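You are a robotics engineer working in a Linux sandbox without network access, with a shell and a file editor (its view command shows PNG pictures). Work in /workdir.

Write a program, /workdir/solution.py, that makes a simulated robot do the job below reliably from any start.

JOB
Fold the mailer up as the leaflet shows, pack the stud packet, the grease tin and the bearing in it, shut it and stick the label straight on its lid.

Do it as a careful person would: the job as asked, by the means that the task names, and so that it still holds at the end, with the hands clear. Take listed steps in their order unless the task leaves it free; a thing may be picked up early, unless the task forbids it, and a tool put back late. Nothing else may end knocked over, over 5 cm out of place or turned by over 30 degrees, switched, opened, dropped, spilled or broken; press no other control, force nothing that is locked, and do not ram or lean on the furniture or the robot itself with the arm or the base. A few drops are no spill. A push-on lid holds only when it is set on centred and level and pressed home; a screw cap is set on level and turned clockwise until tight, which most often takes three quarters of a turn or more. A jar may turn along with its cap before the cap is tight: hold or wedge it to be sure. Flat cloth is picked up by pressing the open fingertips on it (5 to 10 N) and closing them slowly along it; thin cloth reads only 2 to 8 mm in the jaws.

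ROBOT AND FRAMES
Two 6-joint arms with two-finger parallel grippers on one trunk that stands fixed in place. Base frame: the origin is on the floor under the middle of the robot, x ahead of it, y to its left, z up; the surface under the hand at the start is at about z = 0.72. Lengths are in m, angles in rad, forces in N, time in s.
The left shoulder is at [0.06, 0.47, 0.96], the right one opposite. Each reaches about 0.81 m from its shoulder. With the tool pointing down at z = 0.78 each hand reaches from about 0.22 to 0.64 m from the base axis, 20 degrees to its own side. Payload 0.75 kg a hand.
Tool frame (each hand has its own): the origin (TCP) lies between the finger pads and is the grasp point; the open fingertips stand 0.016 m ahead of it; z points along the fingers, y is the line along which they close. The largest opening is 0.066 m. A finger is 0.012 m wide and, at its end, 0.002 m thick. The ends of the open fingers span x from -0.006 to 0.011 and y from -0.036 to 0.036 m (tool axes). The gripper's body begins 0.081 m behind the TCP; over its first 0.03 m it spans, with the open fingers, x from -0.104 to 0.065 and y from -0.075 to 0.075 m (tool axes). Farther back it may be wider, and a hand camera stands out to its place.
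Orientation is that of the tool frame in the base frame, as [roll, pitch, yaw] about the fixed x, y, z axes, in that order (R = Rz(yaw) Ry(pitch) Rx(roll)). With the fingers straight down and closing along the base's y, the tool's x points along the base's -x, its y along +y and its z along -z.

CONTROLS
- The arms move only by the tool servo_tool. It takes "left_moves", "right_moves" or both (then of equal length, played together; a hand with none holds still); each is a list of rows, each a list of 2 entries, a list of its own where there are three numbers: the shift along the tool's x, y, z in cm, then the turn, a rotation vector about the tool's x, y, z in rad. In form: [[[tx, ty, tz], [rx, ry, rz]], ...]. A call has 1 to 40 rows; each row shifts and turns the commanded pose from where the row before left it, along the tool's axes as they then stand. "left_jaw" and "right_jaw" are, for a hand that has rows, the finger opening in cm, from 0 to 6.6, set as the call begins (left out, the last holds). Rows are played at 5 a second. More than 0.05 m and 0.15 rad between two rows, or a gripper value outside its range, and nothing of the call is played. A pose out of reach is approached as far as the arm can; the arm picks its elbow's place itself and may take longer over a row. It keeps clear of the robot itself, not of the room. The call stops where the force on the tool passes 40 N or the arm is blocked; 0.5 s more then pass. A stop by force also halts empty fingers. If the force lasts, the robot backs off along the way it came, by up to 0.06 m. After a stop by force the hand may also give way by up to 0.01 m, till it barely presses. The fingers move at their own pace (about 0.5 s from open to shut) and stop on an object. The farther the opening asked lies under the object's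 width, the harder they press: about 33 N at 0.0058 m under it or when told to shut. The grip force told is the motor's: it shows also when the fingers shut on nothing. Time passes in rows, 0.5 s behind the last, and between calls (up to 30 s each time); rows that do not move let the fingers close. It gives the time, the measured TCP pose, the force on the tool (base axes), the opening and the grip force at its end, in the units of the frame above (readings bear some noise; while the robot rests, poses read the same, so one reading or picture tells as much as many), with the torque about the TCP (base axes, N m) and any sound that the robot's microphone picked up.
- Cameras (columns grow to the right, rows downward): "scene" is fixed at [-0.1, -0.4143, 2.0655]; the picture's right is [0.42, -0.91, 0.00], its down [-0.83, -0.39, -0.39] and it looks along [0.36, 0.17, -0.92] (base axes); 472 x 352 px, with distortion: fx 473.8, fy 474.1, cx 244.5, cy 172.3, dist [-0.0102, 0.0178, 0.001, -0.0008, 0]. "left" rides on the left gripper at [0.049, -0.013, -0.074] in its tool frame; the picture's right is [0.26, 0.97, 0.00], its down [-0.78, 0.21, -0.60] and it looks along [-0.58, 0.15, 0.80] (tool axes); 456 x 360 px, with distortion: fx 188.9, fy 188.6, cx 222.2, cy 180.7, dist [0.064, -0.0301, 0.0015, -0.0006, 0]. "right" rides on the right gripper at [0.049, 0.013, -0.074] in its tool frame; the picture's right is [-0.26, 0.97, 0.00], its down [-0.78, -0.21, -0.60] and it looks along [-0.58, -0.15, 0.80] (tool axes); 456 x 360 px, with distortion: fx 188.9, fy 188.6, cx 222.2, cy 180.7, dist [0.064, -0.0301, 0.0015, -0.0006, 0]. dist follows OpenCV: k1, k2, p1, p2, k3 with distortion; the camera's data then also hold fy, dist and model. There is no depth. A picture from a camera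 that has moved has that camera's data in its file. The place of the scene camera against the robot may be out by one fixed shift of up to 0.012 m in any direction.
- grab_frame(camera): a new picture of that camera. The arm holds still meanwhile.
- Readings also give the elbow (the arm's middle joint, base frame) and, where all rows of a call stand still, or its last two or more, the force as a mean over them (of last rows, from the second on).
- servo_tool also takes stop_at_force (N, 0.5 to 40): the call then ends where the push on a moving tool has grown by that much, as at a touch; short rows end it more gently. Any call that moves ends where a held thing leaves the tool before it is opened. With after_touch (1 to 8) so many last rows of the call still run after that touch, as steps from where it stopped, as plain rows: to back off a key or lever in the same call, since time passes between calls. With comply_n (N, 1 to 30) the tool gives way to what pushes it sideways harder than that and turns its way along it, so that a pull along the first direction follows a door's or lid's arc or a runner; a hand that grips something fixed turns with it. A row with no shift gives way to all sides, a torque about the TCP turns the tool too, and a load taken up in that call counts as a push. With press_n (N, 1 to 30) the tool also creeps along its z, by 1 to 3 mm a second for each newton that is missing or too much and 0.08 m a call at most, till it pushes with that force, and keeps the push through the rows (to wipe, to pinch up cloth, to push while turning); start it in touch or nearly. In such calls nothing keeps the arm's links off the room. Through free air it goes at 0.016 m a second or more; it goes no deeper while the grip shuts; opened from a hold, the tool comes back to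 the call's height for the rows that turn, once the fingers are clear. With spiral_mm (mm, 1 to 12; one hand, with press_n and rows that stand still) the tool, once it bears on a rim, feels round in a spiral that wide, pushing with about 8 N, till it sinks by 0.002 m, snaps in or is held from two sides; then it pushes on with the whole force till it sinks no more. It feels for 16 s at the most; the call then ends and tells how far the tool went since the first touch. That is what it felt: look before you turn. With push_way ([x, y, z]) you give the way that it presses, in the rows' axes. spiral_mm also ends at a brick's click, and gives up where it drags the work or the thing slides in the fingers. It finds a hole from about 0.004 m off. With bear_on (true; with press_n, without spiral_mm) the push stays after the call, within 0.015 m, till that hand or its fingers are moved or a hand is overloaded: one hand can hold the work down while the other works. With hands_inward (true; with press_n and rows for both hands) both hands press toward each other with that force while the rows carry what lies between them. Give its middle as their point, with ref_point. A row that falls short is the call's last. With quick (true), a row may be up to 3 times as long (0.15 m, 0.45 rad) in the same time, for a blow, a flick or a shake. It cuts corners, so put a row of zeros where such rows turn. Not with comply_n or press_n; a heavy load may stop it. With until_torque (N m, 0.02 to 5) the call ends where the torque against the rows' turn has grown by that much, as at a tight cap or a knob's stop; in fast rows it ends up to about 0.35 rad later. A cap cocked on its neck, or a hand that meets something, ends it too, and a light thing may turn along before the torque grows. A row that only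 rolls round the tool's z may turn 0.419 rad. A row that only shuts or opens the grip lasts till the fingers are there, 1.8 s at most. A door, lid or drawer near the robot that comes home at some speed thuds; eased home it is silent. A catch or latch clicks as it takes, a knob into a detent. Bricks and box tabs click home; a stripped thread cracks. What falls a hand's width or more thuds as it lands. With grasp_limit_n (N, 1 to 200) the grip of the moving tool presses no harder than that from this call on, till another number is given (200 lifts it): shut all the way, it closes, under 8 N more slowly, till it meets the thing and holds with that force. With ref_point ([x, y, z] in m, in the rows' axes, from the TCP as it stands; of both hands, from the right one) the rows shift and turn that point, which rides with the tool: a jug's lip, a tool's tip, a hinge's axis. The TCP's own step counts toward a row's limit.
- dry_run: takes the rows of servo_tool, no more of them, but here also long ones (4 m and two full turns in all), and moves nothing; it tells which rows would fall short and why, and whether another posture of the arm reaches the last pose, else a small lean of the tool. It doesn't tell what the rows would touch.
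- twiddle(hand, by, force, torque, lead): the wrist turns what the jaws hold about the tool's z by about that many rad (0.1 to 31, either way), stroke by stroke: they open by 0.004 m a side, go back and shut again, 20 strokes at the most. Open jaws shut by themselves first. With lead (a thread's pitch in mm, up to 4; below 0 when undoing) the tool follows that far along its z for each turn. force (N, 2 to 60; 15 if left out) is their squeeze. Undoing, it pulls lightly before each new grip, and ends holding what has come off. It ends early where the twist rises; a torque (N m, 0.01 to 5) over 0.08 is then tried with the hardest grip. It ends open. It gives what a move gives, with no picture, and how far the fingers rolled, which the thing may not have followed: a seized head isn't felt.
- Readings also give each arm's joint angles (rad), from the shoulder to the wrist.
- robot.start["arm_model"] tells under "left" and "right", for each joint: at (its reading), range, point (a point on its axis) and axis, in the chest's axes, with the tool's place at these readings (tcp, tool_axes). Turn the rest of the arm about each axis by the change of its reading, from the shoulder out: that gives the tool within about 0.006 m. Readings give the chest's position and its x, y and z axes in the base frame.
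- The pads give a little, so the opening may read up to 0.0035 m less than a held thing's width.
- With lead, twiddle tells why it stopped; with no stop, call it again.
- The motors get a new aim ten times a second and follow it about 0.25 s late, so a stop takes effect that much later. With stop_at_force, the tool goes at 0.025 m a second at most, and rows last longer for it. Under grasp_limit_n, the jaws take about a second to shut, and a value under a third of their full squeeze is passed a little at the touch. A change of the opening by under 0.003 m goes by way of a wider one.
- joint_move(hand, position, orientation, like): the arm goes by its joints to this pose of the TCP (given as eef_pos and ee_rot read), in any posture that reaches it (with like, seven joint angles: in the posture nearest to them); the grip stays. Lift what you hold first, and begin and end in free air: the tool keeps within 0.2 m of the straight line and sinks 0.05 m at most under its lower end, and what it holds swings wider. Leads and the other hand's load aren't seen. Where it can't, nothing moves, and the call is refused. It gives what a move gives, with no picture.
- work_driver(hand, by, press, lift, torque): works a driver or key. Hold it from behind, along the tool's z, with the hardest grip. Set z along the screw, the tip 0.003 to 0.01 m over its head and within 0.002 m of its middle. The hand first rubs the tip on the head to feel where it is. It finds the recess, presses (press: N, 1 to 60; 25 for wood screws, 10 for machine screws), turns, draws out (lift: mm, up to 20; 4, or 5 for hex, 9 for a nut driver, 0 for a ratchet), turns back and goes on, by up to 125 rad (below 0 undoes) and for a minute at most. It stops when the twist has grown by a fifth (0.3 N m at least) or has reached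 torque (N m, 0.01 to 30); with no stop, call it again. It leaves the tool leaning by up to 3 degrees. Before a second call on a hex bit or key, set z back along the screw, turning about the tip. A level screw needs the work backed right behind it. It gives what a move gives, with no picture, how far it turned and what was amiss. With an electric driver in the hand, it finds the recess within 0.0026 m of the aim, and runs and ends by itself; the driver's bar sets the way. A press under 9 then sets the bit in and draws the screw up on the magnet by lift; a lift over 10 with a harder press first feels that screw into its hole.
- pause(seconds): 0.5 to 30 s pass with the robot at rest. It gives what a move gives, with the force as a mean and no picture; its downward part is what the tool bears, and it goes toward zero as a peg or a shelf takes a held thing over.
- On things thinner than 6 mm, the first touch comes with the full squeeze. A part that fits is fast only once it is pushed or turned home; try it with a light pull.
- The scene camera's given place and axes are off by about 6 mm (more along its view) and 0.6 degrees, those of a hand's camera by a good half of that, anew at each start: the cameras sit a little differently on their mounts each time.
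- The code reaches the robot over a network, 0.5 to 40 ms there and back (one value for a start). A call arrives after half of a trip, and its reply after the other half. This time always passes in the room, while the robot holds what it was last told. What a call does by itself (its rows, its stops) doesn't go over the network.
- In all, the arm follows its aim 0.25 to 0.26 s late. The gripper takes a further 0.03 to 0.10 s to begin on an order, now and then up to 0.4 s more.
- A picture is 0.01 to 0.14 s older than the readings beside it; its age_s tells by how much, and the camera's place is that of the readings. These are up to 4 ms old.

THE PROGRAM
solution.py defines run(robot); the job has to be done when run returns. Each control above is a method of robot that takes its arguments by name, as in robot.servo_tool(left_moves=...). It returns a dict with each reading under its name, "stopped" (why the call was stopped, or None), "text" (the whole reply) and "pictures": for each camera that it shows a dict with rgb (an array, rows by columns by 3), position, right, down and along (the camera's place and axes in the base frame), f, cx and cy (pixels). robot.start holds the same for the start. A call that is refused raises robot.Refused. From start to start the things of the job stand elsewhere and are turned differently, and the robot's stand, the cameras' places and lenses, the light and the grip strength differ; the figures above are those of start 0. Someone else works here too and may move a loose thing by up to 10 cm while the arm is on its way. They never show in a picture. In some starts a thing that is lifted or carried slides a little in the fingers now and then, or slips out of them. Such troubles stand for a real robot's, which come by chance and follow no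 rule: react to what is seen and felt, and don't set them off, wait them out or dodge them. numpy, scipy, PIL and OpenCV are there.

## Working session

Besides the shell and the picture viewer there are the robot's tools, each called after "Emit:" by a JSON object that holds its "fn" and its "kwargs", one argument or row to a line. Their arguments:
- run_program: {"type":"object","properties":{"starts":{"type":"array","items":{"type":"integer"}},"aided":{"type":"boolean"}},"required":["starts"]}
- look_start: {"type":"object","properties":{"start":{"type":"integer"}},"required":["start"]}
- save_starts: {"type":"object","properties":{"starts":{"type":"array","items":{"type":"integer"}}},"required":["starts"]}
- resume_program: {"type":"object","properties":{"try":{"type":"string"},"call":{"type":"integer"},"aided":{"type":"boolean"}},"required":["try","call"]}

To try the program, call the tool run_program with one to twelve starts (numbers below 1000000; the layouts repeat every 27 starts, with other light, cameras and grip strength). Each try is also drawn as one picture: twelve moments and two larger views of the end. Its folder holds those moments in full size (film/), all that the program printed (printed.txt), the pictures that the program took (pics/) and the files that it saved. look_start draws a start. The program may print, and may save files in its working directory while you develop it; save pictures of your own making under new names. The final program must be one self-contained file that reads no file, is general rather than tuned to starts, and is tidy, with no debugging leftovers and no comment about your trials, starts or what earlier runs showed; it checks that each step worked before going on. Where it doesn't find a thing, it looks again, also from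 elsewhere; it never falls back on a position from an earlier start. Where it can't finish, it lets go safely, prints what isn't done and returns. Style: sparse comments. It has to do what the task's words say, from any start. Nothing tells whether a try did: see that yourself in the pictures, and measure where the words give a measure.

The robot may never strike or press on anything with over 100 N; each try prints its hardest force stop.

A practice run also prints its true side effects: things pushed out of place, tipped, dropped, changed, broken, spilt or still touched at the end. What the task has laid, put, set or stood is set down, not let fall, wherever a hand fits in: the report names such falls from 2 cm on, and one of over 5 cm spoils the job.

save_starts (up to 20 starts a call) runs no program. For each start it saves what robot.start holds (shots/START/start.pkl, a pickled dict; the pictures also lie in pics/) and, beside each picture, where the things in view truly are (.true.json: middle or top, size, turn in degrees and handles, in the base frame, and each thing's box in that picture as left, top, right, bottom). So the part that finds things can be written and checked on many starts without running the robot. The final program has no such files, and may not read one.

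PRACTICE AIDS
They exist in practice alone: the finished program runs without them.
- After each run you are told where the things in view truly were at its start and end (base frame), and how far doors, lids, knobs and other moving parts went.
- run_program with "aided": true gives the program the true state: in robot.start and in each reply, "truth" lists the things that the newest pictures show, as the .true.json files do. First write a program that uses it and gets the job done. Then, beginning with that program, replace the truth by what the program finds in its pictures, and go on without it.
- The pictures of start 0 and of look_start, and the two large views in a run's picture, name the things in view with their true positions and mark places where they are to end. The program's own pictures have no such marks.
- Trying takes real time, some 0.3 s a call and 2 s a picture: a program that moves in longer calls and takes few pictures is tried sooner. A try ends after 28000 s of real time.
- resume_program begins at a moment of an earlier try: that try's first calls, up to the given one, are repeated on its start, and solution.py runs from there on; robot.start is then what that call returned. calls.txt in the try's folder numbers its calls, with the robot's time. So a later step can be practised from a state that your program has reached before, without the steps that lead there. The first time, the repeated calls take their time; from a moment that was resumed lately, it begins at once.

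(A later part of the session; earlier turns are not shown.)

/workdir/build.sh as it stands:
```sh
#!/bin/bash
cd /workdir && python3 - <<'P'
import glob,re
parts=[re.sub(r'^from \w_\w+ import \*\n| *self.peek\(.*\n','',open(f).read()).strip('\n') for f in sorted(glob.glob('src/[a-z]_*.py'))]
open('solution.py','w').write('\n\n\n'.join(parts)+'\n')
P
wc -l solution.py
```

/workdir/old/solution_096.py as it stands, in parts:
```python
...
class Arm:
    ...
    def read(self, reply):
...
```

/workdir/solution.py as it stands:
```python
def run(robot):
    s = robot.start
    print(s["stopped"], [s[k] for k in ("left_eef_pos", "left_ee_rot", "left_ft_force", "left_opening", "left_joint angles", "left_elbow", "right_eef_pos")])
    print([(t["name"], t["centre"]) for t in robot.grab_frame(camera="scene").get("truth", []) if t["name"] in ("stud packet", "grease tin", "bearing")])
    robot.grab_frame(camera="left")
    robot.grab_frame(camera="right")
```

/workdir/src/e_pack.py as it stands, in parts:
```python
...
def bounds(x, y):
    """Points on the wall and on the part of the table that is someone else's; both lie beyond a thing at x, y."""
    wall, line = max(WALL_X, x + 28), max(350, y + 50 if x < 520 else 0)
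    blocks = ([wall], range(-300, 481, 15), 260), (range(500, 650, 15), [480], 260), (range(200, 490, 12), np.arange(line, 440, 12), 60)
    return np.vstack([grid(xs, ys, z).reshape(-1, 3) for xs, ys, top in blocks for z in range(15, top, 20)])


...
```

```bash
cd /workdir && sed -i 's/blocks = (\[wall\], range(-300, 481, 15), 260)/blocks = ([wall], range(-300, 481, 15), 400)/' src/e_pack.py && ./build.sh && diff solution.py old/solution_096.py; python3 -c "import ast;ast.parse(open('/workdir/solution.py').read())"; cat src/e_pack.py src/g_job.py
```

```text
1735 solution.py
1383c1383
<     blocks = ([wall], range(-300, 481, 15), 400), (range(500, 650, 15), [480], 260), (range(200, 490, 12), np.arange(line, 440, 12), 60)
---
>     blocks = ([wall], range(-300, 481, 15), 260), (range(500, 650, 15), [480], 260), (range(200, 490, 12), np.arange(line, 440, 12), 60)
from d_fold import *

WIDTHS = {"stud packet": 36, "grease tin": 45, "bearing": 42}
THING_VIEWS = [(270, 70, 205), (430, 70, 205), (430, 250, 205), (270, 250, 205), (480, 380, 190), (350, 160, 190), (250, 350, 190),
               (430, -100, 205), (270, -100, 205), (235, 160, 190), (235, 10, 190), (480, 160, 170), (350, 300, 170)]
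PARKING = [(582, y) for y in range(192, 401, 8)]
RELAYS = {"left": [(x, y) for x in (470, 400) for y in (270, 200)], "right": [(x, y) for x in (330, 400) for y in (10, 80)]}
# Where each thing is set down in the mailer, in the left hand's axes, and the v at which it passes the rim.
BERTHS = {"stud packet": (30, -2, -11), "grease tin": (-23, -2, -20), "bearing": (-20, -23, -20)}
UPRIGHT = (0, 8, 270)


def bounds(x, y):
    """Points on the wall and on the part of the table that is someone else's; both lie beyond a thing at x, y."""
    wall, line = max(WALL_X, x + 28), max(350, y + 50 if x < 520 else 0)
    blocks = ([wall], range(-300, 481, 15), 400), (range(500, 650, 15), [480], 260), (range(200, 490, 12), np.arange(line, 440, 12), 60)
    return np.vstack([grid(xs, ys, z).reshape(-1, 3) for xs, ys, top in blocks for z in range(15, top, 20)])


def footprint(name):
    if name == "stud packet":
        return grid(np.linspace(-35, 35, 11), np.linspace(-18, 18, 6), 14).reshape(-1, 3)
    return np.array([(*(radius * heading(angle)), 14) for radius in (8, 15, 22) for angle in range(0, 360, 15)])


class Packer(Folder):
    def neighbours(self, name):
        return np.vstack([carry(flat(*self.things[other]), footprint(other)) for other in WIDTHS if other != name])

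    def obstacles(self, name):
        card = np.vstack([carry(a, panel.points) for a, panel in zip(self.mailer.frames(), PANELS.values())])
        return np.vstack([STAND, bounds(*self.things[name][:2]), card[card[:, 2] > 10], self.neighbours(name)])

    def stances(self, arm, point, leans, obstacles, z=5, opening=66):
        """Poses of the hand round a point on the table, each with the cost of its being cramped and its lean."""
        away = bearing(point - arm.points[1, :2])
        for spin in away + np.arange(-140, 141, 10):
            for lean in leans:
                pose = full((*point, z, *(lean * heading(spin)), spin))
                if arm.overreach(pose) < 0:
                    room = min(clearance(backed(pose, by), obstacles, opening) for by in (0, 40))
                    if room > 0:
                        yield 4 * max(12 - room, 0), lean, pose

    def feasible(self, arm, path, obstacles, opening=66):
        try:
            rows = self.plan({arm: poses(path)}, 30)[arm][2:]
        except Failed:
            return False
        return all(q[4] > 0.19 and q[1] < arm.limits[1, 1] - 0.035 and clearance(pose, obstacles, opening) > 0 for pose, q in rows)

    def choose_grasp(self, name, leans, arms):
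        x, y, yaw = self.things[name]
        obstacles, options = self.obstacles(name), []
        for arm in arms:
            for cost, lean, pose in self.stances(arm, (x, y), leans, obstacles):
                askew = abs(wrap(pose[5] - yaw, 180)) * (name == "stud packet")
                if askew < 28:
                    options.append((cost + askew + abs(lean - leans[0]) + ((pose[5] - arm.aim[5]) / 35) ** 2 + 80 * (arm is self.right), arm, lean, pose))
        for _, arm, lean, pose in sorted(options, key=lambda option: option[0]):
            if self.feasible(arm, self.route(arm, backed(pose, 90)) + [pose], obstacles):
                return arm, lean, pose
        return None

    def rake(self, name):
        """Draw a thing that can't be grasped toward the open table under the shut fingertips."""
        way = unit((400, 0.7 * self.things[name][1] - 30) - self.things[name][:2])
        point, obstacles = self.things[name][:2] + 8 * way, self.obstacles(name)
        options = [(cost + lean, arm, pose, easing) for arm in self.arms for easing in (0.3, 0.2, 0)
                   for cost, lean, pose in self.stances(arm, point, range(0, 60, 4), obstacles, 16, 0)]
        for _, arm, pose, easing in sorted(options, key=lambda option: option[0]):
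            end = shifted(pose, *(65 * way), 0, *(-easing * pose[3:5]))
            if self.feasible(arm, self.route(arm, raised(end, 60)) + [raised(pose, 15), pose, end], obstacles, 0):
                self.travel(arm, raised(end, 60), 0)
                self.move({arm: [raised(pose, 15), pose, pushing(pose, 0, 0, -8), pushing(end, *(3 * way), -8), end, raised(end, 60)]}, 6)
                self.things[name] = self.things[name] + (*(65 * way), 0)
                return
        raise Failed(f"the {name} can't be reached")

    def holding(self, arm, name):
        return -8 < arm.opening - WIDTHS[name] < 4

    def close_in(self, arm, name, grasp, wary):
        """Bring the open fingers down round a thing, looking on the way. Tells whether it has stayed in its place."""
        self.travel(arm, backed(grasp, 90))
        for distance in (24, 0, 0) if np.hypot(*grasp[3:5]) < 33 else (24, 0):
            before = self.things[name]
            lost = name not in self.glance(arm) and wary
            grasp = np.r_[self.things[name][:2], grasp[2:]]
            if lost or np.abs(wrap(self.things[name] - before)).max() > 9 or not self.feasible(arm, grasp, STAND):
                self.move({arm: backed(arm.aim, max(85 - arm.aim[2], 0))}, 15)
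                if lost:
                    self.find_things(name)
                return False
            self.move({arm: backed(grasp, distance)}, 15)
        return True

    def pick(self, name, leans, arms):
        """Grasp a thing. Tells the hand and its lean."""
        for attempt in range(7):
            choice = self.choose_grasp(name, leans, arms)
            if not choice:
                self.rake(name)
                continue
            arm, lean, grasp = choice
            if self.close_in(arm, name, grasp, wary=attempt < 4):
                self.grip(arm, 0)
                if not self.holding(arm, name):
                    raise Failed(f"the {name} isn't in the fingers")
                return arm, lean
        raise Failed(f"the {name} isn't where it was seen")

    def bear(self, arm, name, path):
        """Carry a thing along a path. On trouble go back the same way, down to where it was taken up if it is still held."""
        path = [arm.aim] + path
        try:
            self.move({arm: path[1:]}, 17)
            if not self.holding(arm, name):
                raise Failed(f"the {name} has slipped out")
        except Failed:
            reached = np.argmin([np.linalg.norm((pose - arm.aim)[:3]) for pose in path])
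            self.move({arm: path[not self.holding(arm, name):max(reached, 2)][::-1]}, 17)
            raise

    def find_things(self, *names):
        self.survey(names, THING_VIEWS, (STAND_X, WALL_X), (-300, 450))

    def glance(self, arm):
        shot, = self.shoot(arm)
        return [name for name in WIDTHS if self.notice_again(shot, name)]

    def strays(self):
        """The things that lie in the way, those nearest to the parking spots first."""
        names = [name for name in WIDTHS if self.things[name][0] < 570 or self.things[name][1] < max(self.least_y() + 155, 185)]
        return sorted(names, key=lambda name: np.linalg.norm(PARKING - self.things[name][:2], axis=1).min())

    def park(self, name):
        arm, lean = self.pick(name, (0, -15, -30, 12, 22, 30, 38, 45), self.arms)
        obstacles, start, options = self.obstacles(name), raised(arm.aim, 25), []
        for spot in PARKING + RELAYS[arm.name]:
            for cost, _, pose in self.stances(arm, spot, [lean], obstacles):
                cost += abs(pose[5] - start[5]) / 15 + max(lean - abs(pose[5] + 20) / 2, 0) - spot[1] * (spot in PARKING)
                if cdist(carry(flat(*pose[[0, 1, 5]]), footprint(name)), self.neighbours(name)).min() > 9:
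                    options.append((cost + abs(wrap(pose[5] - 30, 180)) / 3 * (name == "stud packet"), pose))
        for _, pose in sorted(options, key=lambda option: option[0]):
            gate = np.minimum(pose[:2], (520, 270))
            path = [start, np.r_[gate, raised(pose, 25)[2:]], raised(pose, 25), raised(pose, 1)]
            away = [backed(pose, 90), (gate[0], pose[1], 125, 0, 0, pose[5])]
            if self.feasible(arm, path + away, obstacles):
                self.bear(arm, name, path)
                self.grip(arm, 66)
                self.things[name] = pose[[0, 1, 5]]
                self.move({arm: away})
                if name not in self.glance(arm):
                    self.find_things(name)
                return
        raise Failed(f"there is no room to put the {name} aside")

    def clear_table(self):
        self.find_things(*WIDTHS)
        for _ in range(12):
            if not self.strays():
                return
            try:
                self.park(self.strays()[0])
            except Failed:
                self.recover()
                self.find_things(*WIDTHS)
        raise Failed("there is no room to fold the mailer")

    def berth(self, name):
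        """Where a thing lies in the mailer, in the left hand's axes, or None if it lies outside."""
        u, v = relative(self.mailer.place, self.things[name][:2])[:2]
        return (-u, v) if abs(u) < 80 and abs(v) < 50 else None

    def put_in(self, name):
        """Set a thing down in the mailer, clear of the others and of where the wings and the tuck will come down."""
        def way_in(u, v):
            return [(170, -42, 90, 0, 28, 270), (u, -42, 90, 0, 28, 270), (u, entry - 3, 88, 0, 30, 270), (u, entry, 52, 0, 28, 270),
                    (u, min(v, entry + 4), 32, 0, 18, 270), (u, v, 10, *UPRIGHT)]

        left, (u, v, entry) = self.left, BERTHS[name]
        self.retire(self.right)
        if self.berth(name):
            self.go(left, way_in(*np.clip(self.berth(name), (-36, -24), (36, 6))), 16, WIDTHS[name] + 14)
            self.grip(left, 0)
            self.go(left, [(u, v, 14, *UPRIGHT), (u, v, 10, *UPRIGHT)], 8)
        else:
            self.pick(name, (-8, 0, -15, 8), [left])
            lifted = raised(left.aim, 25)
            clear = np.r_[max(lifted[0] - 30, 340), min(lifted[1], self.mailer.place[1] + 230), lifted[2:]]
            way = [(225, 60, 30, 0, 0, 250), (190, -30, 30, *UPRIGHT)] + way_in(u, v)
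            self.bear(left, name, [lifted, clear] + [placed(self.mailer.place, mirrored(pose)) for pose in way])
            self.wait(0.5)
        if name == "bearing":
            v = -19
            self.go(left, (u, v, 12, *UPRIGHT))
        self.grip(left, WIDTHS[name] + 6)
        if name == "grease tin":
            self.go(left, [(u, v, 28, *UPRIGHT), (u, -32, 28, *UPRIGHT)], 10)
            self.go(left, [(u, -32, 10, *UPRIGHT), (u, 11, 10, 0, 16, 270), (u, -10, 12, *UPRIGHT)], 8, 24)
        self.go(left, [(u, min(v, -5), 24, *UPRIGHT)] + way_in(u, v)[-2:0:-1], 15)

    def packed(self, name):
        left = self.left
        self.go(left, [(np.clip(-relative(self.mailer.place, left.aim)[0], 0, 200), -50, 110, 0, 25, 270), (0, -50, 110, 0, 25, 270)], jaw=66)
        shot, = self.shoot(left)
        self.go(left, (170, -50, 140, 0, 20, 270))
        self.look()
        score, place = spot(shot, name, (-66, 66), (-36, 36), flat(*self.mailer.place) @ frame(19 * Z))
        if score > 0.65:
            self.things[name] = placed(self.mailer.place, (*place[:2], 0, 0, 0, place[2]))[[0, 1, 5]]
        else:
            self.find_things(name)
        if not self.berth(name):
            return False
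        u, v = self.berth(name)
        return {"stud packet": u > 20 and v > -9, "grease tin": u < -12 and v > 18, "bearing": v > -27}[name]

    def pack(self):
        for name in WIDTHS:
            self.attempt(f"the {name} isn't packed", lambda: self.put_in(name), lambda: self.packed(name), 6)
from f_label import *


class Job(Packer, Labeller):
    def prepare(self):
        self.begin()
        self.find_label()
        self.clear_table()
        self.look()
        self.bring_to(STATION)
        self.calibrate(self.station, 0)

    def fold(self):
        self.raise_walls()
        self.fold_ears(self.right)
        self.fold_ears(self.left)
        self.lock_side(self.right, self.hold_ears)
        self.lock_side(self.left, self.hold_side)
        self.fold_flaps()


def run(robot):
    job = Job(robot)
    steps = {"making room": job.prepare, "folding": job.fold, "packing": job.pack, "shutting": job.shut, "labelling": job.label}
    try:
        for name in list(steps):
            steps[name]()
            del steps[name]
    except Failed as reason:
        print(f"Not done: {', '.join(steps)} ({reason}).")
        job.recover()
    with suppress(Failed):
        job.both(raised(WATCH, 50), jaw=66, place=job.station)
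```

Emit:
{"fn": "run_program", "kwargs": {
  "starts": [81,89,90,95,103,105,82,84,96,97,83,91]
}}

```text
start 81: the program ran to its end; ended at 1202 s after 659 calls; force stops 0; side effects: none; picture: runs/100_start81/film.png
truly, at the start (base frame, m): mailer middle [0.301, -0.114, 0.721], turned -81.0 degrees; stud packet middle [0.33, 0.173, 0.728], turned -118.0 degrees; mailer inside top [0.305, -0.114, 0.723], turned -81.0 degrees; grease tin middle [0.597, 0.024, 0.728], turned -102.0 degrees; bearing middle [0.418, 0.061, 0.728], turned 3.0 degrees; label middle [0.34, -0.428, 0.795], turned -114.0 degrees; mailer left inner wall middle [0.27, 0.069, 0.721], turned to -0.0 degrees (shut 90.0, open 0.0); label feeder middle [0.381, -0.447, 0.757], turned -114.0 degrees; mailer left wall top middle [0.276, 0.036, 0.721], turned to -0.0 degrees (shut 90.0, open 0.0); mailer left back ear middle [0.363, 0.005, 0.721], turned to 0.0 degrees (shut 90.0, open 0.0); mailer left outer wall middle [0.281, 0.003, 0.721], turned to -0.0 degrees (shut 90.0, open 0.0); leaflet middle [0.583, -0.492, 0.863], turned -88.0 degrees; mailer right inner wall middle [0.332, -0.298, 0.721], turned to -0.0 degrees (shut 90.0, open 0.0); mailer left lid wing middle [0.445, 0.01, 0.721], turned to 0.0 degrees (shut 90.0, open 0.0); mailer right wall top middle [0.326, -0.265, 0.721], turned to -0.0 degrees (shut 90.0, open 0.0); mailer right back ear middle [0.398, -0.207, 0.721], turned to 0.0 degrees (shut 90.0, open 0.0)
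truly, at the end (base frame, m): mailer middle [0.348, 0.05, 0.721], turned -88.0 degrees; label middle [0.349, 0.028, 0.782], turned -87.0 degrees; mailer right wall top middle [0.351, -0.036, 0.783], turned to 88.5 degrees (shut 90.0, open 0.0); mailer left wall top middle [0.344, 0.135, 0.783], turned to 88.6 degrees (shut 90.0, open 0.0); mailer right outer wall middle [0.351, -0.039, 0.752], turned to 89.5 degrees (shut 90.0, open 0.0); mailer right lid wing middle [0.352, -0.026, 0.758], turned to 94.4 degrees (shut 90.0, open 0.0); mailer right inner wall middle [0.351, -0.032, 0.753], turned to 90.9 degrees (shut 90.0, open 0.0); mailer left outer wall middle [0.344, 0.138, 0.752], turned to 89.5 degrees (shut 90.0, open 0.0); mailer left lid wing middle [0.346, 0.125, 0.758], turned to 93.5 degrees (shut 90.0, open 0.0); mailer left inner wall middle [0.344, 0.131, 0.753], turned to 90.7 degrees (shut 90.0, open 0.0); mailer lid middle [0.348, 0.05, 0.78], turned to 91.7 degrees (shut 90.0, open 0.0); mailer back wall middle [0.399, 0.052, 0.752], turned to 90.9 degrees (shut 90.0, open 0.0); mailer tuck flap middle [0.299, 0.048, 0.751], turned to 87.8 degrees (shut 90.0, open 0.0); mailer front wall middle [0.296, 0.048, 0.752], turned to 88.7 degrees (shut 90.0, open 0.0); spacer bush middle [0.358, 0.5, 0.731], turned -90.0 degrees; punch plate middle [0.258, 0.51, 0.746], turned -90.0 degrees
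truly, parts that move: mailer left inner wall turns from 90 (shut) to 0 (open) degrees: -0 at the start, -0 to 115.2 on the way, 90.7 at the end; mailer left wall top turns from 90 (shut) to 0 (open) degrees: -0 at the start, -0.8 to 91.9 on the way, 88.6 at the end; mailer left back ear turns from 90 (shut) to 0 (open) degrees: 0 at the start, -5.3 to 161.6 on the way, 89.5 at the end; mailer left outer wall turns from 90 (shut) to 0 (open) degrees: -0 at the start, -0.1 to 90.6 on the way, 89.5 at the end; mailer right inner wall turns from 90 (shut) to 0 (open) degrees: -0 at the start, -0 to 104 on the way, 90.9 at the end; mailer left lid wing turns from 90 (shut) to 0 (open) degrees: 0 at the start, -15.7 to 172 on the way, 93.5 at the end; mailer right wall top turns from 90 (shut) to 0 (open) degrees: -0 at the start, -0.7 to 98.2 on the way, 88.5 at the end; mailer right back ear turns from 90 (shut) to 0 (open) degrees: 0 at the start, -5.3 to 161.2 on the way, 89.5 at the end

start 89: the program ran to its end; ended at 1408 s after 765 calls; force stops 0; side effects: none; picture: runs/100_start89/film.png
truly, at the start (base frame, m): mailer middle [0.261, -0.126, 0.721], turned -96.0 degrees; stud packet middle [0.537, 0.092, 0.728], turned -168.0 degrees; mailer inside top [0.265, -0.127, 0.723], turned -96.0 degrees; grease tin middle [0.477, 0.227, 0.728], turned -127.0 degrees; bearing middle [0.232, 0.26, 0.728], turned 16.0 degrees; label middle [0.352, -0.443, 0.795], turned -72.0 degrees; mailer left inner wall middle [0.28, 0.058, 0.721], turned to -0.0 degrees (shut 90.0, open 0.0); mailer left wall top middle [0.277, 0.026, 0.721], turned to -0.0 degrees (shut 90.0, open 0.0); mailer left back ear middle [0.352, -0.028, 0.721], turned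 to 0.0 degrees (shut 90.0, open 0.0); mailer left lid wing middle [0.433, -0.045, 0.721], turned to 0.0 degrees (shut 90.0, open 0.0); mailer left outer wall middle [0.273, -0.008, 0.721], turned to -0.0 degrees (shut 90.0, open 0.0); mailer back wall middle [0.342, -0.135, 0.721], turned to -0.0 degrees (shut 90.0, open 0.0); mailer right back ear middle [0.329, -0.242, 0.721], turned to 0.0 degrees (shut 90.0, open 0.0); mailer lid middle [0.422, -0.144, 0.721], turned to -0.0 degrees (shut 90.0, open 0.0); mailer left front ear middle [0.192, -0.011, 0.721], turned to -0.0 degrees (shut 90.0, open 0.0); mailer right outer wall middle [0.248, -0.245, 0.721], turned to -0.0 degrees (shut 90.0, open 0.0)
truly, at the end (base frame, m): mailer middle [0.386, 0.054, 0.721], turned -90.0 degrees; stud packet middle [0.637, 0.46, 0.728], turned -120.0 degrees; mailer inside top [0.39, 0.054, 0.723], turned -90.0 degrees; grease tin middle [0.587, 0.287, 0.728], turned 34.0 degrees; bearing middle [0.588, 0.235, 0.728], turned -118.0 degrees; label middle [0.352, -0.443, 0.795], turned -72.0 degrees; mailer right lid wing middle [0.427, -0.021, 0.834], turned to 94.8 degrees (shut 90.0, open 0.0); mailer left lid wing middle [0.427, 0.13, 0.834], turned to 93.7 degrees (shut 90.0, open 0.0); mailer right wall top middle [0.387, -0.031, 0.783], turned to 86.4 degrees (shut 90.0, open 0.0); mailer left wall top middle [0.386, 0.139, 0.783], turned to 88.1 degrees (shut 90.0, open 0.0); mailer tuck flap middle [0.432, 0.054, 0.896], turned to 61.6 degrees (shut 90.0, open 0.0); mailer right outer wall middle [0.387, -0.035, 0.752], turned to 89.5 degrees (shut 90.0, open 0.0); mailer left outer wall middle [0.386, 0.142, 0.752], turned to 89.5 degrees (shut 90.0, open 0.0);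 mailer left inner wall middle [0.386, 0.135, 0.753], turned to 91.2 degrees (shut 90.0, open 0.0); mailer left front ear middle [0.356, 0.139, 0.752], turned to 89.4 degrees (shut 90.0, open 0.0); mailer lid middle [0.449, 0.054, 0.832], turned to 0.4 degrees (shut 90.0, open 0.0)
truly, parts that move: mailer left inner wall turns from 90 (shut) to 0 (open) degrees: -0 at the start, -0 to 111.3 on the way, 91.2 at the end; mailer left wall top turns from 90 (shut) to 0 (open) degrees: -0 at the start, -1.2 to 90.9 on the way, 88.1 at the end; mailer left back ear turns from 90 (shut) to 0 (open) degrees: 0 at the start, -4.6 to 158.8 on the way, 89.4 at the end; mailer left lid wing turns from 90 (shut) to 0 (open) degrees: 0 at the start, -16.8 to 172 on the way, 93.7 at the end; mailer left outer wall turns from 90 (shut) to 0 (open) degrees: -0 at the start, -0.1 to 90.5 on the way, 89.5 at the end; mailer back wall turns from 90 (shut) to 0 (open) degrees: -0 at the start, -0 to 89.4 on the way, 83.9 at the end; mailer right back ear turns from 90 (shut) to 0 (open) degrees: 0 at the start, -4.6 to 155.4 on the way, 89.4 at the end; mailer lid turns from 90 (shut) to 0 (open) degrees: -0 at the start, -2.9 to 6.4 on the way, 0.4 at the end
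Not done: packing, shutting, labelling (the stud packet wasn't found).

start 90: the program ran to its end; ended at 1327 s after 720 calls; force stops 0; side effects: none; picture: runs/100_start90/film.png
truly, at the start (base frame, m): mailer middle [0.283, -0.18, 0.721], turned -84.0 degrees; stud packet middle [0.425, 0.023, 0.728], turned -99.0 degrees; mailer inside top [0.287, -0.18, 0.723], turned -84.0 degrees; grease tin middle [0.339, 0.132, 0.728], turned 145.0 degrees; bearing middle [0.504, 0.061, 0.728], turned 37.0 degrees; label middle [0.357, -0.501, 0.795], turned -96.0 degrees; mailer left inner wall middle [0.265, 0.005, 0.721], turned to -0.0 degrees (shut 90.0, open 0.0); mailer left wall top middle [0.268, -0.028, 0.721], turned to -0.0 degrees (shut 90.0, open 0.0); mailer left back ear middle [0.353, -0.065, 0.721], turned to 0.0 degrees (shut 90.0, open 0.0); mailer left outer wall middle [0.272, -0.062, 0.721], turned to -0.0 degrees (shut 90.0, open 0.0); mailer left lid wing middle [0.435, -0.065, 0.721], turned to 0.0 degrees (shut 90.0, open 0.0); label feeder middle [0.402, -0.505, 0.757], turned -96.0 degrees; leaflet middle [0.569, -0.597, 0.863], turned -88.0 degrees; mailer left front ear middle [0.193, -0.081, 0.721], turned to -0.0 degrees (shut 90.0, open 0.0); mailer right back ear middle [0.374, -0.279, 0.721], turned to 0.0 degrees (shut 90.0, open 0.0); mailer right lid wing middle [0.455, -0.263, 0.721], turned to 0.0 degrees (shut 90.0, open 0.0)
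truly, at the end (base frame, m): mailer middle [0.381, 0.066, 0.721], turned -95.0 degrees; stud packet middle [0.381, 0.097, 0.731], turned -5.0 degrees; label middle [0.357, -0.501, 0.795], turned -96.0 degrees; mailer left lid wing middle [0.383, 0.141, 0.791], turned to 93.7 degrees (shut 90.0, open 0.0); mailer left wall top middle [0.388, 0.151, 0.783], turned to 87.3 degrees (shut 90.0, open 0.0); mailer right lid wing middle [0.37, -0.009, 0.791], turned to 94.6 degrees (shut 90.0, open 0.0); mailer right wall top middle [0.374, -0.019, 0.782], turned to 94.8 degrees (shut 90.0, open 0.0); mailer left outer wall middle [0.388, 0.154, 0.752], turned to 89.6 degrees (shut 90.0, open 0.0); mailer right outer wall middle [0.373, -0.022, 0.752], turned to 89.6 degrees (shut 90.0, open 0.0); mailer tuck flap middle [0.323, 0.071, 0.825], turned to 57.7 degrees (shut 90.0, open 0.0); mailer lid middle [0.389, 0.065, 0.81], turned to 55.9 degrees (shut 90.0, open 0.0); spacer bush middle [0.308, 0.4, 0.731], turned -90.0 degrees; mailer front wall middle [0.33, 0.07, 0.752], turned to 91.2 degrees (shut 90.0, open 0.0); spacer bush middle [0.308, 0.47, 0.731], turned -90.0 degrees; punch plate middle [0.208, 0.41, 0.746], turned -90.0 degrees; label feeder middle [0.402, -0.505, 0.757], turned -96.0 degrees
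truly, parts that move: mailer left inner wall turns from 90 (shut) to 0 (open) degrees: -0 at the start, -0 to 115.2 on the way, 92.1 at the end; mailer left wall top turns from 90 (shut) to 0 (open) degrees: -0 at the start, -0.7 to 91.8 on the way, 87.3 at the end; mailer left back ear turns from 90 (shut) to 0 (open) degrees: 0 at the start, -5.4 to 166 on the way, 89.5 at the end; mailer left outer wall turns from 90 (shut) to 0 (open) degrees: -0 at the start, -0.5 to 90.7 on the way, 89.6 at the end; mailer left lid wing turns from 90 (shut) to 0 (open) degrees: 0 at the start, -14.5 to 172 on the way, 93.7 at the end; mailer left front ear turns from 90 (shut) to 0 (open) degrees: -0 at the start, -11.2 to 172 on the way, 89.5 at the end; mailer right back ear turns from 90 (shut) to 0 (open) degrees: 0 at the start, -5.4 to 153.2 on the way, 89.5 at the end; mailer right lid wing turns from 90 (shut) to 0 (open) degrees: 0 at the start, -6.5 to 172 on the way, 94.6 at the end
Not done: shutting, labelling (the lid doesn't stay shut).

start 95: the program ran to its end; ended at 1284 s after 715 calls; force stops 0; side effects: none; picture: runs/100_start95/film.png
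truly, at the start (base frame, m): mailer middle [0.318, -0.216, 0.721], turned -79.0 degrees; stud packet middle [0.334, 0.094, 0.728], turned 142.0 degrees; mailer inside top [0.322, -0.216, 0.723], turned -79.0 degrees; bearing middle [0.427, 0.039, 0.728], turned 144.0 degrees; label middle [0.236, -0.539, 0.795], turned -98.0 degrees; mailer right back ear middle [0.418, -0.306, 0.721], turned to 0.0 degrees (shut 90.0, open 0.0); mailer right outer wall middle [0.341, -0.333, 0.721], turned to -0.0 degrees (shut 90.0, open 0.0); mailer right wall top middle [0.348, -0.366, 0.721], turned to -0.0 degrees (shut 90.0, open 0.0); mailer right inner wall middle [0.354, -0.399, 0.721], turned to -0.0 degrees (shut 90.0, open 0.0); mailer back wall middle [0.399, -0.201, 0.721], turned to -0.0 degrees (shut 90.0, open 0.0); mailer right lid wing middle [0.497, -0.282, 0.721], turned to 0.0 degrees (shut 90.0, open 0.0); mailer right front ear middle [0.26, -0.338, 0.721], turned to -0.0 degrees (shut 90.0, open 0.0); mailer lid middle [0.477, -0.185, 0.721], turned to -0.0 degrees (shut 90.0, open 0.0); mailer front wall middle [0.238, -0.232, 0.721], turned to 0.0 degrees (shut 90.0, open 0.0); leaflet middle [0.535, -0.544, 0.863], turned -89.0 degrees; mailer left inner wall middle [0.282, -0.034, 0.721], turned to -0.0 degrees (shut 90.0, open 0.0)
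truly, at the end (base frame, m): label middle [0.236, -0.539, 0.795], turned -98.0 degrees; mailer right wall top middle [0.348, -0.03, 0.782], turned to 94.7 degrees (shut 90.0, open 0.0); mailer left wall top middle [0.335, 0.14, 0.782], turned to 91.6 degrees (shut 90.0, open 0.0); mailer right outer wall middle [0.348, -0.034, 0.752], turned to 89.6 degrees (shut 90.0, open 0.0); mailer right lid wing middle [0.349, -0.02, 0.758], turned to 94.9 degrees (shut 90.0, open 0.0); mailer right inner wall middle [0.348, -0.027, 0.752], turned to 84.6 degrees (shut 90.0, open 0.0); mailer left outer wall middle [0.335, 0.143, 0.752], turned to 89.6 degrees (shut 90.0, open 0.0); mailer left lid wing middle [0.338, 0.13, 0.758], turned to 95.0 degrees (shut 90.0, open 0.0); mailer left inner wall middle [0.336, 0.136, 0.753], turned to 87.7 degrees (shut 90.0, open 0.0); mailer lid middle [0.342, 0.055, 0.78], turned to 91.4 degrees (shut 90.0, open 0.0); staking punch middle [0.443, 0.432, 0.757], turned -90.0 degrees; mailer back wall middle [0.392, 0.058, 0.752], turned to 91.2 degrees (shut 90.0, open 0.0); mailer tuck flap middle [0.293, 0.051, 0.751], turned to 88.2 degrees (shut 90.0, open 0.0); mailer front wall middle [0.29, 0.051, 0.752], turned to 89.0 degrees (shut 90.0, open 0.0); spacer bush middle [0.358, 0.45, 0.731], turned -90.0 degrees; staking punch middle [0.443, 0.478, 0.757], turned -90.0 degrees
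truly, parts that move: mailer right back ear turns from 90 (shut) to 0 (open) degrees: 0 at the start, -5.6 to 159.1 on the way, 89.5 at the end; mailer right outer wall turns from 90 (shut) to 0 (open) degrees: -0 at the start, -3.8 to 90.5 on the way, 89.6 at the end; mailer right wall top turns from 90 (shut) to 0 (open) degrees: -0 at the start, -0.9 to 98.3 on the way, 94.7 at the end; mailer right inner wall turns from 90 (shut) to 0 (open) degrees: -0 at the start, -0 to 109 on the way, 84.6 at the end; mailer back wall turns from 90 (shut) to 0 (open) degrees: -0 at the start, -0 to 91.3 on the way, 91.2 at the end; mailer right lid wing turns from 90 (shut) to 0 (open) degrees: 0 at the start, -11.6 to 172 on the way, 94.9 at the end; mailer right front ear turns from 90 (shut) to 0 (open) degrees: -0 at the start, -12.6 to 172 on the way, 89.4 at the end; mailer lid turns from 90 (shut) to 0 (open) degrees: -0 at the start, -2.8 to 91.4 on the way, 91.4 at the end
Not done: labelling (the label isn't on the lid).

start 103: the program ran to its end; ended at 1182 s after 639 calls; force stops 0; side effects: none; picture: runs/100_start103/film.png
truly, at the start (base frame, m): mailer middle [0.319, -0.09, 0.721], turned -89.0 degrees; stud packet middle [0.438, 0.133, 0.728], turned 145.0 degrees; mailer inside top [0.323, -0.09, 0.723], turned -89.0 degrees; grease tin middle [0.585, 0.159, 0.728], turned -128.0 degrees; bearing middle [0.259, 0.166, 0.728], turned 17.0 degrees; label middle [0.275, -0.468, 0.795], turned -79.0 degrees; mailer left inner wall middle [0.315, 0.096, 0.721], turned to -0.0 degrees (shut 90.0, open 0.0); mailer left wall top middle [0.316, 0.063, 0.721], turned to -0.0 degrees (shut 90.0, open 0.0); mailer left back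 ear middle [0.397, 0.019, 0.721], turned to 0.0 degrees (shut 90.0, open 0.0); mailer left outer wall middle [0.317, 0.029, 0.721], turned to -0.0 degrees (shut 90.0, open 0.0); mailer right outer wall middle [0.322, -0.209, 0.721], turned to -0.0 degrees (shut 90.0, open 0.0); mailer right back ear middle [0.402, -0.196, 0.721], turned to 0.0 degrees (shut 90.0, open 0.0); mailer right wall top middle [0.322, -0.243, 0.721], turned to -0.0 degrees (shut 90.0, open 0.0); mailer right inner wall middle [0.323, -0.276, 0.721], turned to -0.0 degrees (shut 90.0, open 0.0); mailer left lid wing middle [0.479, 0.012, 0.721], turned to 0.0 degrees (shut 90.0, open 0.0); mailer right front ear middle [0.241, -0.199, 0.721], turned to -0.0 degrees (shut 90.0, open 0.0)
truly, at the end (base frame, m): mailer middle [0.347, 0.053, 0.721], turned -89.0 degrees; label middle [0.349, 0.03, 0.782], turned -90.0 degrees; mailer right wall top middle [0.349, -0.032, 0.783], turned to 88.1 degrees (shut 90.0, open 0.0); mailer left wall top middle [0.345, 0.138, 0.783], turned to 89.1 degrees (shut 90.0, open 0.0); mailer right outer wall middle [0.349, -0.035, 0.752], turned to 89.5 degrees (shut 90.0, open 0.0); mailer right lid wing middle [0.35, -0.022, 0.758], turned to 94.4 degrees (shut 90.0, open 0.0); mailer right inner wall middle [0.348, -0.028, 0.753], turned to 91.2 degrees (shut 90.0, open 0.0); mailer left outer wall middle [0.345, 0.142, 0.752], turned to 89.5 degrees (shut 90.0, open 0.0); mailer left lid wing middle [0.347, 0.128, 0.758], turned to 94.9 degrees (shut 90.0, open 0.0); mailer left inner wall middle [0.345, 0.135, 0.753], turned to 90.2 degrees (shut 90.0, open 0.0); mailer lid middle [0.347, 0.053, 0.78], turned to 91.6 degrees (shut 90.0, open 0.0);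 mailer back wall middle [0.398, 0.054, 0.752], turned to 91.0 degrees (shut 90.0, open 0.0); mailer tuck flap middle [0.298, 0.052, 0.751], turned to 87.9 degrees (shut 90.0, open 0.0); mailer front wall middle [0.295, 0.052, 0.752], turned to 89.1 degrees (shut 90.0, open 0.0); staking punch middle [0.443, 0.482, 0.757], turned -90.0 degrees; spacer bush middle [0.358, 0.5, 0.731], turned -90.0 degrees
truly, parts that move: mailer left inner wall turns from 90 (shut) to 0 (open) degrees: -0 at the start, -0 to 111.8 on the way, 90.2 at the end; mailer left wall top turns from 90 (shut) to 0 (open) degrees: -0 at the start, -0.4 to 92.9 on the way, 89.1 at the end; mailer left back ear turns from 90 (shut) to 0 (open) degrees: 0 at the start, -4.7 to 162.2 on the way, 89.5 at the end; mailer left outer wall turns from 90 (shut) to 0 (open) degrees: -0 at the start, -0.2 to 90.6 on the way, 89.5 at the end; mailer right outer wall turns from 90 (shut) to 0 (open) degrees: -0 at the start, -4.7 to 90.5 on the way, 89.5 at the end; mailer right back ear turns from 90 (shut) to 0 (open) degrees: 0 at the start, -4.7 to 161.2 on the way, 89.5 at the end; mailer right wall top turns from 90 (shut) to 0 (open) degrees: -0 at the start, -1.1 to 95.4 on the way, 88.1 at the end; mailer right inner wall turns from 90 (shut) to 0 (open) degrees: -0 at the start, -0 to 110.3 on the way, 91.2 at the end

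start 105: the program ran to its end; ended at 1221 s after 665 calls; force stops 0; side effects: none; picture: runs/100_start105/film.png
truly, at the start (base frame, m): mailer middle [0.319, -0.187, 0.721], turned -89.0 degrees; stud packet middle [0.252, 0.126, 0.728], turned -154.0 degrees; mailer inside top [0.323, -0.187, 0.723], turned -89.0 degrees; grease tin middle [0.348, 0.083, 0.728], turned 125.0 degrees; bearing middle [0.57, 0.077, 0.728], turned 94.0 degrees; label middle [0.221, -0.482, 0.795], turned -93.0 degrees; mailer right wall top middle [0.321, -0.34, 0.721], turned to -0.0 degrees (shut 90.0, open 0.0); mailer right inner wall middle [0.321, -0.372, 0.721], turned to -0.0 degrees (shut 90.0, open 0.0); mailer right outer wall middle [0.32, -0.306, 0.721], turned to -0.0 degrees (shut 90.0, open 0.0); label feeder middle [0.266, -0.485, 0.757], turned -93.0 degrees; mailer right back ear middle [0.401, -0.293, 0.721], turned to 0.0 degrees (shut 90.0, open 0.0); mailer right front ear middle [0.24, -0.295, 0.721], turned to -0.0 degrees (shut 90.0, open 0.0); mailer right lid wing middle [0.483, -0.284, 0.721], turned to 0.0 degrees (shut 90.0, open 0.0); leaflet middle [0.52, -0.549, 0.863], turned -88.0 degrees; mailer back wall middle [0.401, -0.186, 0.721], turned to -0.0 degrees (shut 90.0, open 0.0); mailer front wall middle [0.237, -0.188, 0.721], turned to 0.0 degrees (shut 90.0, open 0.0)
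truly, at the end (base frame, m): label middle [0.346, 0.035, 0.782], turned -89.0 degrees; mailer right wall top middle [0.347, -0.03, 0.782], turned to 94.1 degrees (shut 90.0, open 0.0); mailer left wall top middle [0.342, 0.141, 0.783], turned to 87.0 degrees (shut 90.0, open 0.0); mailer right outer wall middle [0.347, -0.033, 0.752], turned to 89.6 degrees (shut 90.0, open 0.0); mailer right lid wing middle [0.348, -0.02, 0.758], turned to 94.5 degrees (shut 90.0, open 0.0); mailer right inner wall middle [0.347, -0.026, 0.752], turned to 85.2 degrees (shut 90.0, open 0.0); mailer left lid wing middle [0.343, 0.131, 0.758], turned to 94.9 degrees (shut 90.0, open 0.0); mailer left inner wall middle [0.342, 0.137, 0.753], turned to 92.3 degrees (shut 90.0, open 0.0); mailer lid middle [0.345, 0.055, 0.78], turned to 91.6 degrees (shut 90.0, open 0.0); mailer back wall middle [0.395, 0.057, 0.752], turned to 91.1 degrees (shut 90.0, open 0.0); mailer tuck flap middle [0.295, 0.054, 0.751], turned to 88.0 degrees (shut 90.0, open 0.0); mailer front wall middle [0.292, 0.054, 0.752], turned to 89.1 degrees (shut 90.0, open 0.0); spacer bush middle [0.358, 0.45, 0.731], turned -90.0 degrees; punch plate middle [0.258, 0.46, 0.746], turned -90.0 degrees; spacer bush middle [0.358, 0.52, 0.731], turned -90.0 degrees; label feeder middle [0.266, -0.485, 0.757], turned -93.0 degrees
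truly, parts that move: mailer right wall top turns from 90 (shut) to 0 (open) degrees: -0 at the start, -0.7 to 98.2 on the way, 94.1 at the end; mailer right inner wall turns from 90 (shut) to 0 (open) degrees: -0 at the start, -0 to 105.9 on the way, 85.2 at the end; mailer right outer wall turns from 90 (shut) to 0 (open) degrees: -0 at the start, -3.6 to 90.4 on the way, 89.6 at the end; mailer right back ear turns from 90 (shut) to 0 (open) degrees: 0 at the start, -4.4 to 154.2 on the way, 89.5 at the end; mailer right front ear turns from 90 (shut) to 0 (open) degrees: -0 at the start, -15.9 to 172 on the way, 89.4 at the end; mailer right lid wing turns from 90 (shut) to 0 (open) degrees: 0 at the start, -4.6 to 172 on the way, 94.5 at the end; mailer back wall turns from 90 (shut) to 0 (open) degrees: -0 at the start, -0 to 91.3 on the way, 91.1 at the end; mailer front wall turns from 90 (shut) to 0 (open) degrees: 0 at the start, 0 to 142.2 on the way, 89.1 at the end

start 82: the program ran to its end; ended at 1256 s after 691 calls; force stops 0; side effects: none; picture: runs/100_start82/film.png
truly, at the start (base frame, m): mailer middle [0.423, -0.119, 0.721], turned 144.0 degrees; stud packet middle [0.329, 0.122, 0.728], turned 27.0 degrees; mailer inside top [0.421, -0.122, 0.723], turned 144.0 degrees; grease tin middle [0.534, 0.143, 0.728], turned 141.0 degrees; bearing middle [0.527, 0.051, 0.728], turned 105.0 degrees; label middle [0.251, -0.434, 0.795], turned -124.0 degrees; mailer left lid wing middle [0.409, -0.309, 0.721], turned to 0.0 degrees (shut 90.0, open 0.0); mailer left back ear middle [0.463, -0.247, 0.721], turned to 0.0 degrees (shut 90.0, open 0.0); mailer lid middle [0.328, -0.251, 0.721], turned to -0.0 degrees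 (shut 90.0, open 0.0); leaflet middle [0.553, -0.529, 0.863], turned -87.0 degrees; label feeder middle [0.289, -0.459, 0.757], turned -124.0 degrees; mailer right front ear middle [0.383, 0.01, 0.721], turned to -0.0 degrees (shut 90.0, open 0.0); mailer tuck flap middle [0.284, -0.313, 0.721], turned to -0.0 degrees (shut 90.0, open 0.0); mailer back wall middle [0.375, -0.185, 0.721], turned to -0.0 degrees (shut 90.0, open 0.0); mailer right inner wall middle [0.272, -0.01, 0.721], turned to -0.0 degrees (shut 90.0, open 0.0); mailer right wall top middle [0.299, -0.029, 0.721], turned to -0.0 degrees (shut 90.0, open 0.0)
truly, at the end (base frame, m): label middle [0.347, 0.035, 0.782], turned 94.0 degrees; mailer right wall top middle [0.351, -0.03, 0.783], turned to 87.3 degrees (shut 90.0, open 0.0); mailer left wall top middle [0.341, 0.14, 0.783], turned to 87.8 degrees (shut 90.0, open 0.0); mailer right outer wall middle [0.351, -0.033, 0.752], turned to 89.5 degrees (shut 90.0, open 0.0); mailer right lid wing middle [0.351, -0.02, 0.758], turned to 93.7 degrees (shut 90.0, open 0.0); mailer right inner wall middle [0.35, -0.026, 0.753], turned to 92.0 degrees (shut 90.0, open 0.0); mailer left inner wall middle [0.341, 0.137, 0.753], turned to 91.5 degrees (shut 90.0, open 0.0); mailer lid middle [0.346, 0.055, 0.78], turned to 91.5 degrees (shut 90.0, open 0.0); mailer back wall middle [0.397, 0.058, 0.752], turned to 91.2 degrees (shut 90.0, open 0.0); mailer tuck flap middle [0.297, 0.052, 0.751], turned to 88.1 degrees (shut 90.0, open 0.0); mailer front wall middle [0.293, 0.052, 0.752], turned to 88.1 degrees (shut 90.0, open 0.0); spacer bush middle [0.308, 0.5, 0.731], turned -90.0 degrees; punch plate middle [0.208, 0.51, 0.746], turned -90.0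 degrees; spacer bush middle [0.308, 0.57, 0.731], turned -90.0 degrees; label feeder middle [0.288, -0.46, 0.757], turned -124.0 degrees; leaflet middle [0.553, -0.529, 0.863], turned -87.0 degrees
truly, parts that move: mailer left lid wing turns from 90 (shut) to 0 (open) degrees: 0 at the start, -17.3 to 172 on the way, 94.6 at the end; mailer left back ear turns from 90 (shut) to 0 (open) degrees: 0 at the start, -5.1 to 166 on the way, 89.5 at the end; mailer lid turns from 90 (shut) to 0 (open) degrees: -0 at the start, -2.9 to 91.5 on the way, 91.5 at the end; mailer right front ear turns from 90 (shut) to 0 (open) degrees: -0 at the start, -11.3 to 172 on the way, 89.4 at the end; mailer tuck flap turns from 90 (shut) to 0 (open) degrees: -0 at the start, -0 to 122.6 on the way, 88.1 at the end; mailer back wall turns from 90 (shut) to 0 (open) degrees: -0 at the start, -0 to 91.3 on the way, 91.2 at the end; mailer right inner wall turns from 90 (shut) to 0 (open) degrees: -0 at the start, -0 to 109 on the way, 92 at the end; mailer right wall top turns from 90 (shut) to 0 (open) degrees: -0 at the start, -0.5 to 97.1 on the way, 87.3 at the end

start 84: the program ran to its end; ended at 1243 s after 675 calls; force stops 0; side effects: none; picture: runs/100_start84/film.png
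truly, at the start (base frame, m): mailer middle [0.33, -0.152, 0.721], turned -88.0 degrees; stud packet middle [0.259, 0.191, 0.728], turned -110.0 degrees; mailer inside top [0.334, -0.152, 0.723], turned -88.0 degrees; grease tin middle [0.545, 0.089, 0.728], turned 156.0 degrees; bearing middle [0.472, 0.043, 0.728], turned 2.0 degrees; label middle [0.25, -0.481, 0.795], turned -111.0 degrees; mailer left inner wall middle [0.325, 0.034, 0.721], turned to -0.0 degrees (shut 90.0, open 0.0); mailer right wall top middle [0.335, -0.305, 0.721], turned to -0.0 degrees (shut 90.0, open 0.0); mailer right outer wall middle [0.334, -0.271, 0.721], turned to -0.0 degrees (shut 90.0, open 0.0); mailer left wall top middle [0.326, 0.001, 0.721], turned to -0.0 degrees (shut 90.0, open 0.0); mailer right inner wall middle [0.336, -0.338, 0.721], turned to -0.0 degrees (shut 90.0, open 0.0); mailer left outer wall middle [0.327, -0.033, 0.721], turned to -0.0 degrees (shut 90.0, open 0.0); mailer right back ear middle [0.414, -0.257, 0.721], turned to 0.0 degrees (shut 90.0, open 0.0); mailer right front ear middle [0.253, -0.262, 0.721], turned to -0.0 degrees (shut 90.0, open 0.0); mailer left back ear middle [0.408, -0.042, 0.721], turned to 0.0 degrees (shut 90.0, open 0.0); mailer left front ear middle [0.246, -0.047, 0.721], turned to -0.0 degrees (shut 90.0, open 0.0)
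truly, at the end (base frame, m): label middle [0.344, 0.026, 0.782], turned 97.0 degrees; mailer right wall top middle [0.352, -0.039, 0.783], turned to 89.5 degrees (shut 90.0, open 0.0); mailer left wall top middle [0.336, 0.131, 0.783], turned to 88.9 degrees (shut 90.0, open 0.0); mailer right outer wall middle [0.352, -0.042, 0.752], turned to 89.5 degrees (shut 90.0, open 0.0); mailer right lid wing middle [0.356, -0.028, 0.758], turned to 94.6 degrees (shut 90.0, open 0.0); mailer right inner wall middle [0.351, -0.035, 0.753], turned to 89.8 degrees (shut 90.0, open 0.0); mailer left back ear middle [0.366, 0.134, 0.751], turned to 89.4 degrees (shut 90.0, open 0.0); mailer left outer wall middle [0.336, 0.134, 0.752], turned to 89.5 degrees (shut 90.0, open 0.0); mailer left lid wing middle [0.342, 0.121, 0.758], turned to 95.2 degrees (shut 90.0, open 0.0); mailer left inner wall middle [0.337, 0.127, 0.753], turned to 90.4 degrees (shut 90.0, open 0.0); mailer lid middle [0.348, 0.047, 0.78], turned to 94.6 degrees (shut 90.0, open 0.0); mailer back wall middle [0.396, 0.051, 0.752], turned to 88.0 degrees (shut 90.0, open 0.0); mailer tuck flap middle [0.297, 0.042, 0.751], turned to 84.6 degrees (shut 90.0, open 0.0); mailer front wall middle [0.293, 0.042, 0.752], turned to 91.2 degrees (shut 90.0, open 0.0); spacer bush middle [0.358, 0.5, 0.731], turned -90.0 degrees; punch plate middle [0.258, 0.51, 0.746], turned -90.0 degrees
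truly, parts that move: mailer left inner wall turns from 90 (shut) to 0 (open) degrees: -0 at the start, -0 to 111.6 on the way, 90.4 at the end; mailer right wall top turns from 90 (shut) to 0 (open) degrees: -0 at the start, -0.9 to 94.4 on the way, 89.5 at the end; mailer right outer wall turns from 90 (shut) to 0 (open) degrees: -0 at the start, -1.5 to 90.5 on the way, 89.5 at the end; mailer left wall top turns from 90 (shut) to 0 (open) degrees: -0 at the start, -0.4 to 93.5 on the way, 88.9 at the end; mailer right inner wall turns from 90 (shut) to 0 (open) degrees: -0 at the start, -0 to 111.2 on the way, 89.8 at the end; mailer left outer wall turns from 90 (shut) to 0 (open) degrees: -0 at the start, -0.3 to 90.5 on the way, 89.5 at the end; mailer right back ear turns from 90 (shut) to 0 (open) degrees: 0 at the start, -4.7 to 163.5 on the way, 89.4 at the end; mailer right front ear turns from 90 (shut) to 0 (open) degrees: -0 at the start, -15.7 to 172 on the way, 89.5 at the end

start 96: the program ran to its end; ended at 1178 s after 647 calls; force stops 0; side effects: none; picture: runs/100_start96/film.png
truly, at the start (base frame, m): mailer middle [0.261, -0.162, 0.721], turned -85.0 degrees; stud packet middle [0.302, 0.108, 0.728], turned -105.0 degrees; mailer inside top [0.265, -0.162, 0.723], turned -85.0 degrees; grease tin middle [0.415, 0.085, 0.728], turned 38.0 degrees; bearing middle [0.312, 0.191, 0.728], turned 74.0 degrees; label middle [0.295, -0.486, 0.795], turned -88.0 degrees; label feeder middle [0.34, -0.484, 0.757], turned -88.0 degrees; mailer right inner wall middle [0.278, -0.347, 0.721], turned to -0.0 degrees (shut 90.0, open 0.0); mailer right back ear middle [0.351, -0.262, 0.721], turned to 0.0 degrees (shut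 90.0, open 0.0); mailer right wall top middle [0.275, -0.315, 0.721], turned to -0.0 degrees (shut 90.0, open 0.0); mailer right outer wall middle [0.272, -0.281, 0.721], turned to -0.0 degrees (shut 90.0, open 0.0); mailer right lid wing middle [0.432, -0.246, 0.721], turned to 0.0 degrees (shut 90.0, open 0.0); leaflet middle [0.566, -0.496, 0.863], turned -92.0 degrees; mailer right front ear middle [0.191, -0.277, 0.721], turned to -0.0 degrees (shut 90.0, open 0.0); mailer back wall middle [0.343, -0.155, 0.721], turned to -0.0 degrees (shut 90.0, open 0.0); mailer lid middle [0.423, -0.147, 0.721], turned to -0.0 degrees (shut 90.0, open 0.0)
truly, at the end (base frame, m): mailer middle [0.347, 0.048, 0.721], turned -87.0 degrees; label middle [0.346, 0.027, 0.782], turned -86.0 degrees; mailer right wall top middle [0.351, -0.037, 0.782], turned to 94.4 degrees (shut 90.0, open 0.0); mailer left wall top middle [0.343, 0.133, 0.782], turned to 90.6 degrees (shut 90.0, open 0.0); mailer right outer wall middle [0.351, -0.041, 0.752], turned to 89.6 degrees (shut 90.0, open 0.0); mailer right lid wing middle [0.352, -0.028, 0.758], turned to 93.2 degrees (shut 90.0, open 0.0); mailer right inner wall middle [0.351, -0.034, 0.752], turned to 85.0 degrees (shut 90.0, open 0.0); staking punch middle [0.393, 0.386, 0.757], turned -90.0 degrees; mailer left outer wall middle [0.342, 0.136, 0.752], turned to 89.5 degrees (shut 90.0, open 0.0); mailer left lid wing middle [0.345, 0.123, 0.758], turned to 94.6 degrees (shut 90.0, open 0.0); mailer left inner wall middle [0.343, 0.129, 0.753], turned to 88.8 degrees (shut 90.0, open 0.0); mailer lid middle [0.347, 0.048, 0.78], turned to 91.7 degrees (shut 90.0, open 0.0); staking punch middle [0.393, 0.432, 0.757], turned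 -90.0 degrees; mailer back wall middle [0.398, 0.05, 0.752], turned to 90.9 degrees (shut 90.0, open 0.0); mailer tuck flap middle [0.298, 0.045, 0.751], turned to 87.8 degrees (shut 90.0, open 0.0); mailer front wall middle [0.295, 0.045, 0.752], turned to 89.1 degrees (shut 90.0, open 0.0)
truly, parts that move: mailer right inner wall turns from 90 (shut) to 0 (open) degrees: -0 at the start, -0 to 108 on the way, 85 at the end; mailer right back ear turns from 90 (shut) to 0 (open) degrees: 0 at the start, -4.9 to 156.1 on the way, 89.5 at the end; mailer right wall top turns from 90 (shut) to 0 (open) degrees: -0 at the start, -0.8 to 96.9 on the way, 94.4 at the end; mailer right outer wall turns from 90 (shut) to 0 (open) degrees: -0 at the start, -3.9 to 90.4 on the way, 89.6 at the end; mailer right lid wing turns from 90 (shut) to 0 (open) degrees: 0 at the start, -6.6 to 172 on the way, 93.2 at the end; mailer right front ear turns from 90 (shut) to 0 (open) degrees: -0 at the start, -12.3 to 172 on the way, 89.5 at the end; mailer back wall turns from 90 (shut) to 0 (open) degrees: -0 at the start, -0 to 91.3 on the way, 90.9 at the end; mailer lid turns from 90 (shut) to 0 (open) degrees: -0 at the start, -3.1 to 91.7 on the way, 91.7 at the end

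start 97: the program ran to its end; ended at 1196 s after 654 calls; force stops 0; side effects: none; picture: runs/100_start97/film.png
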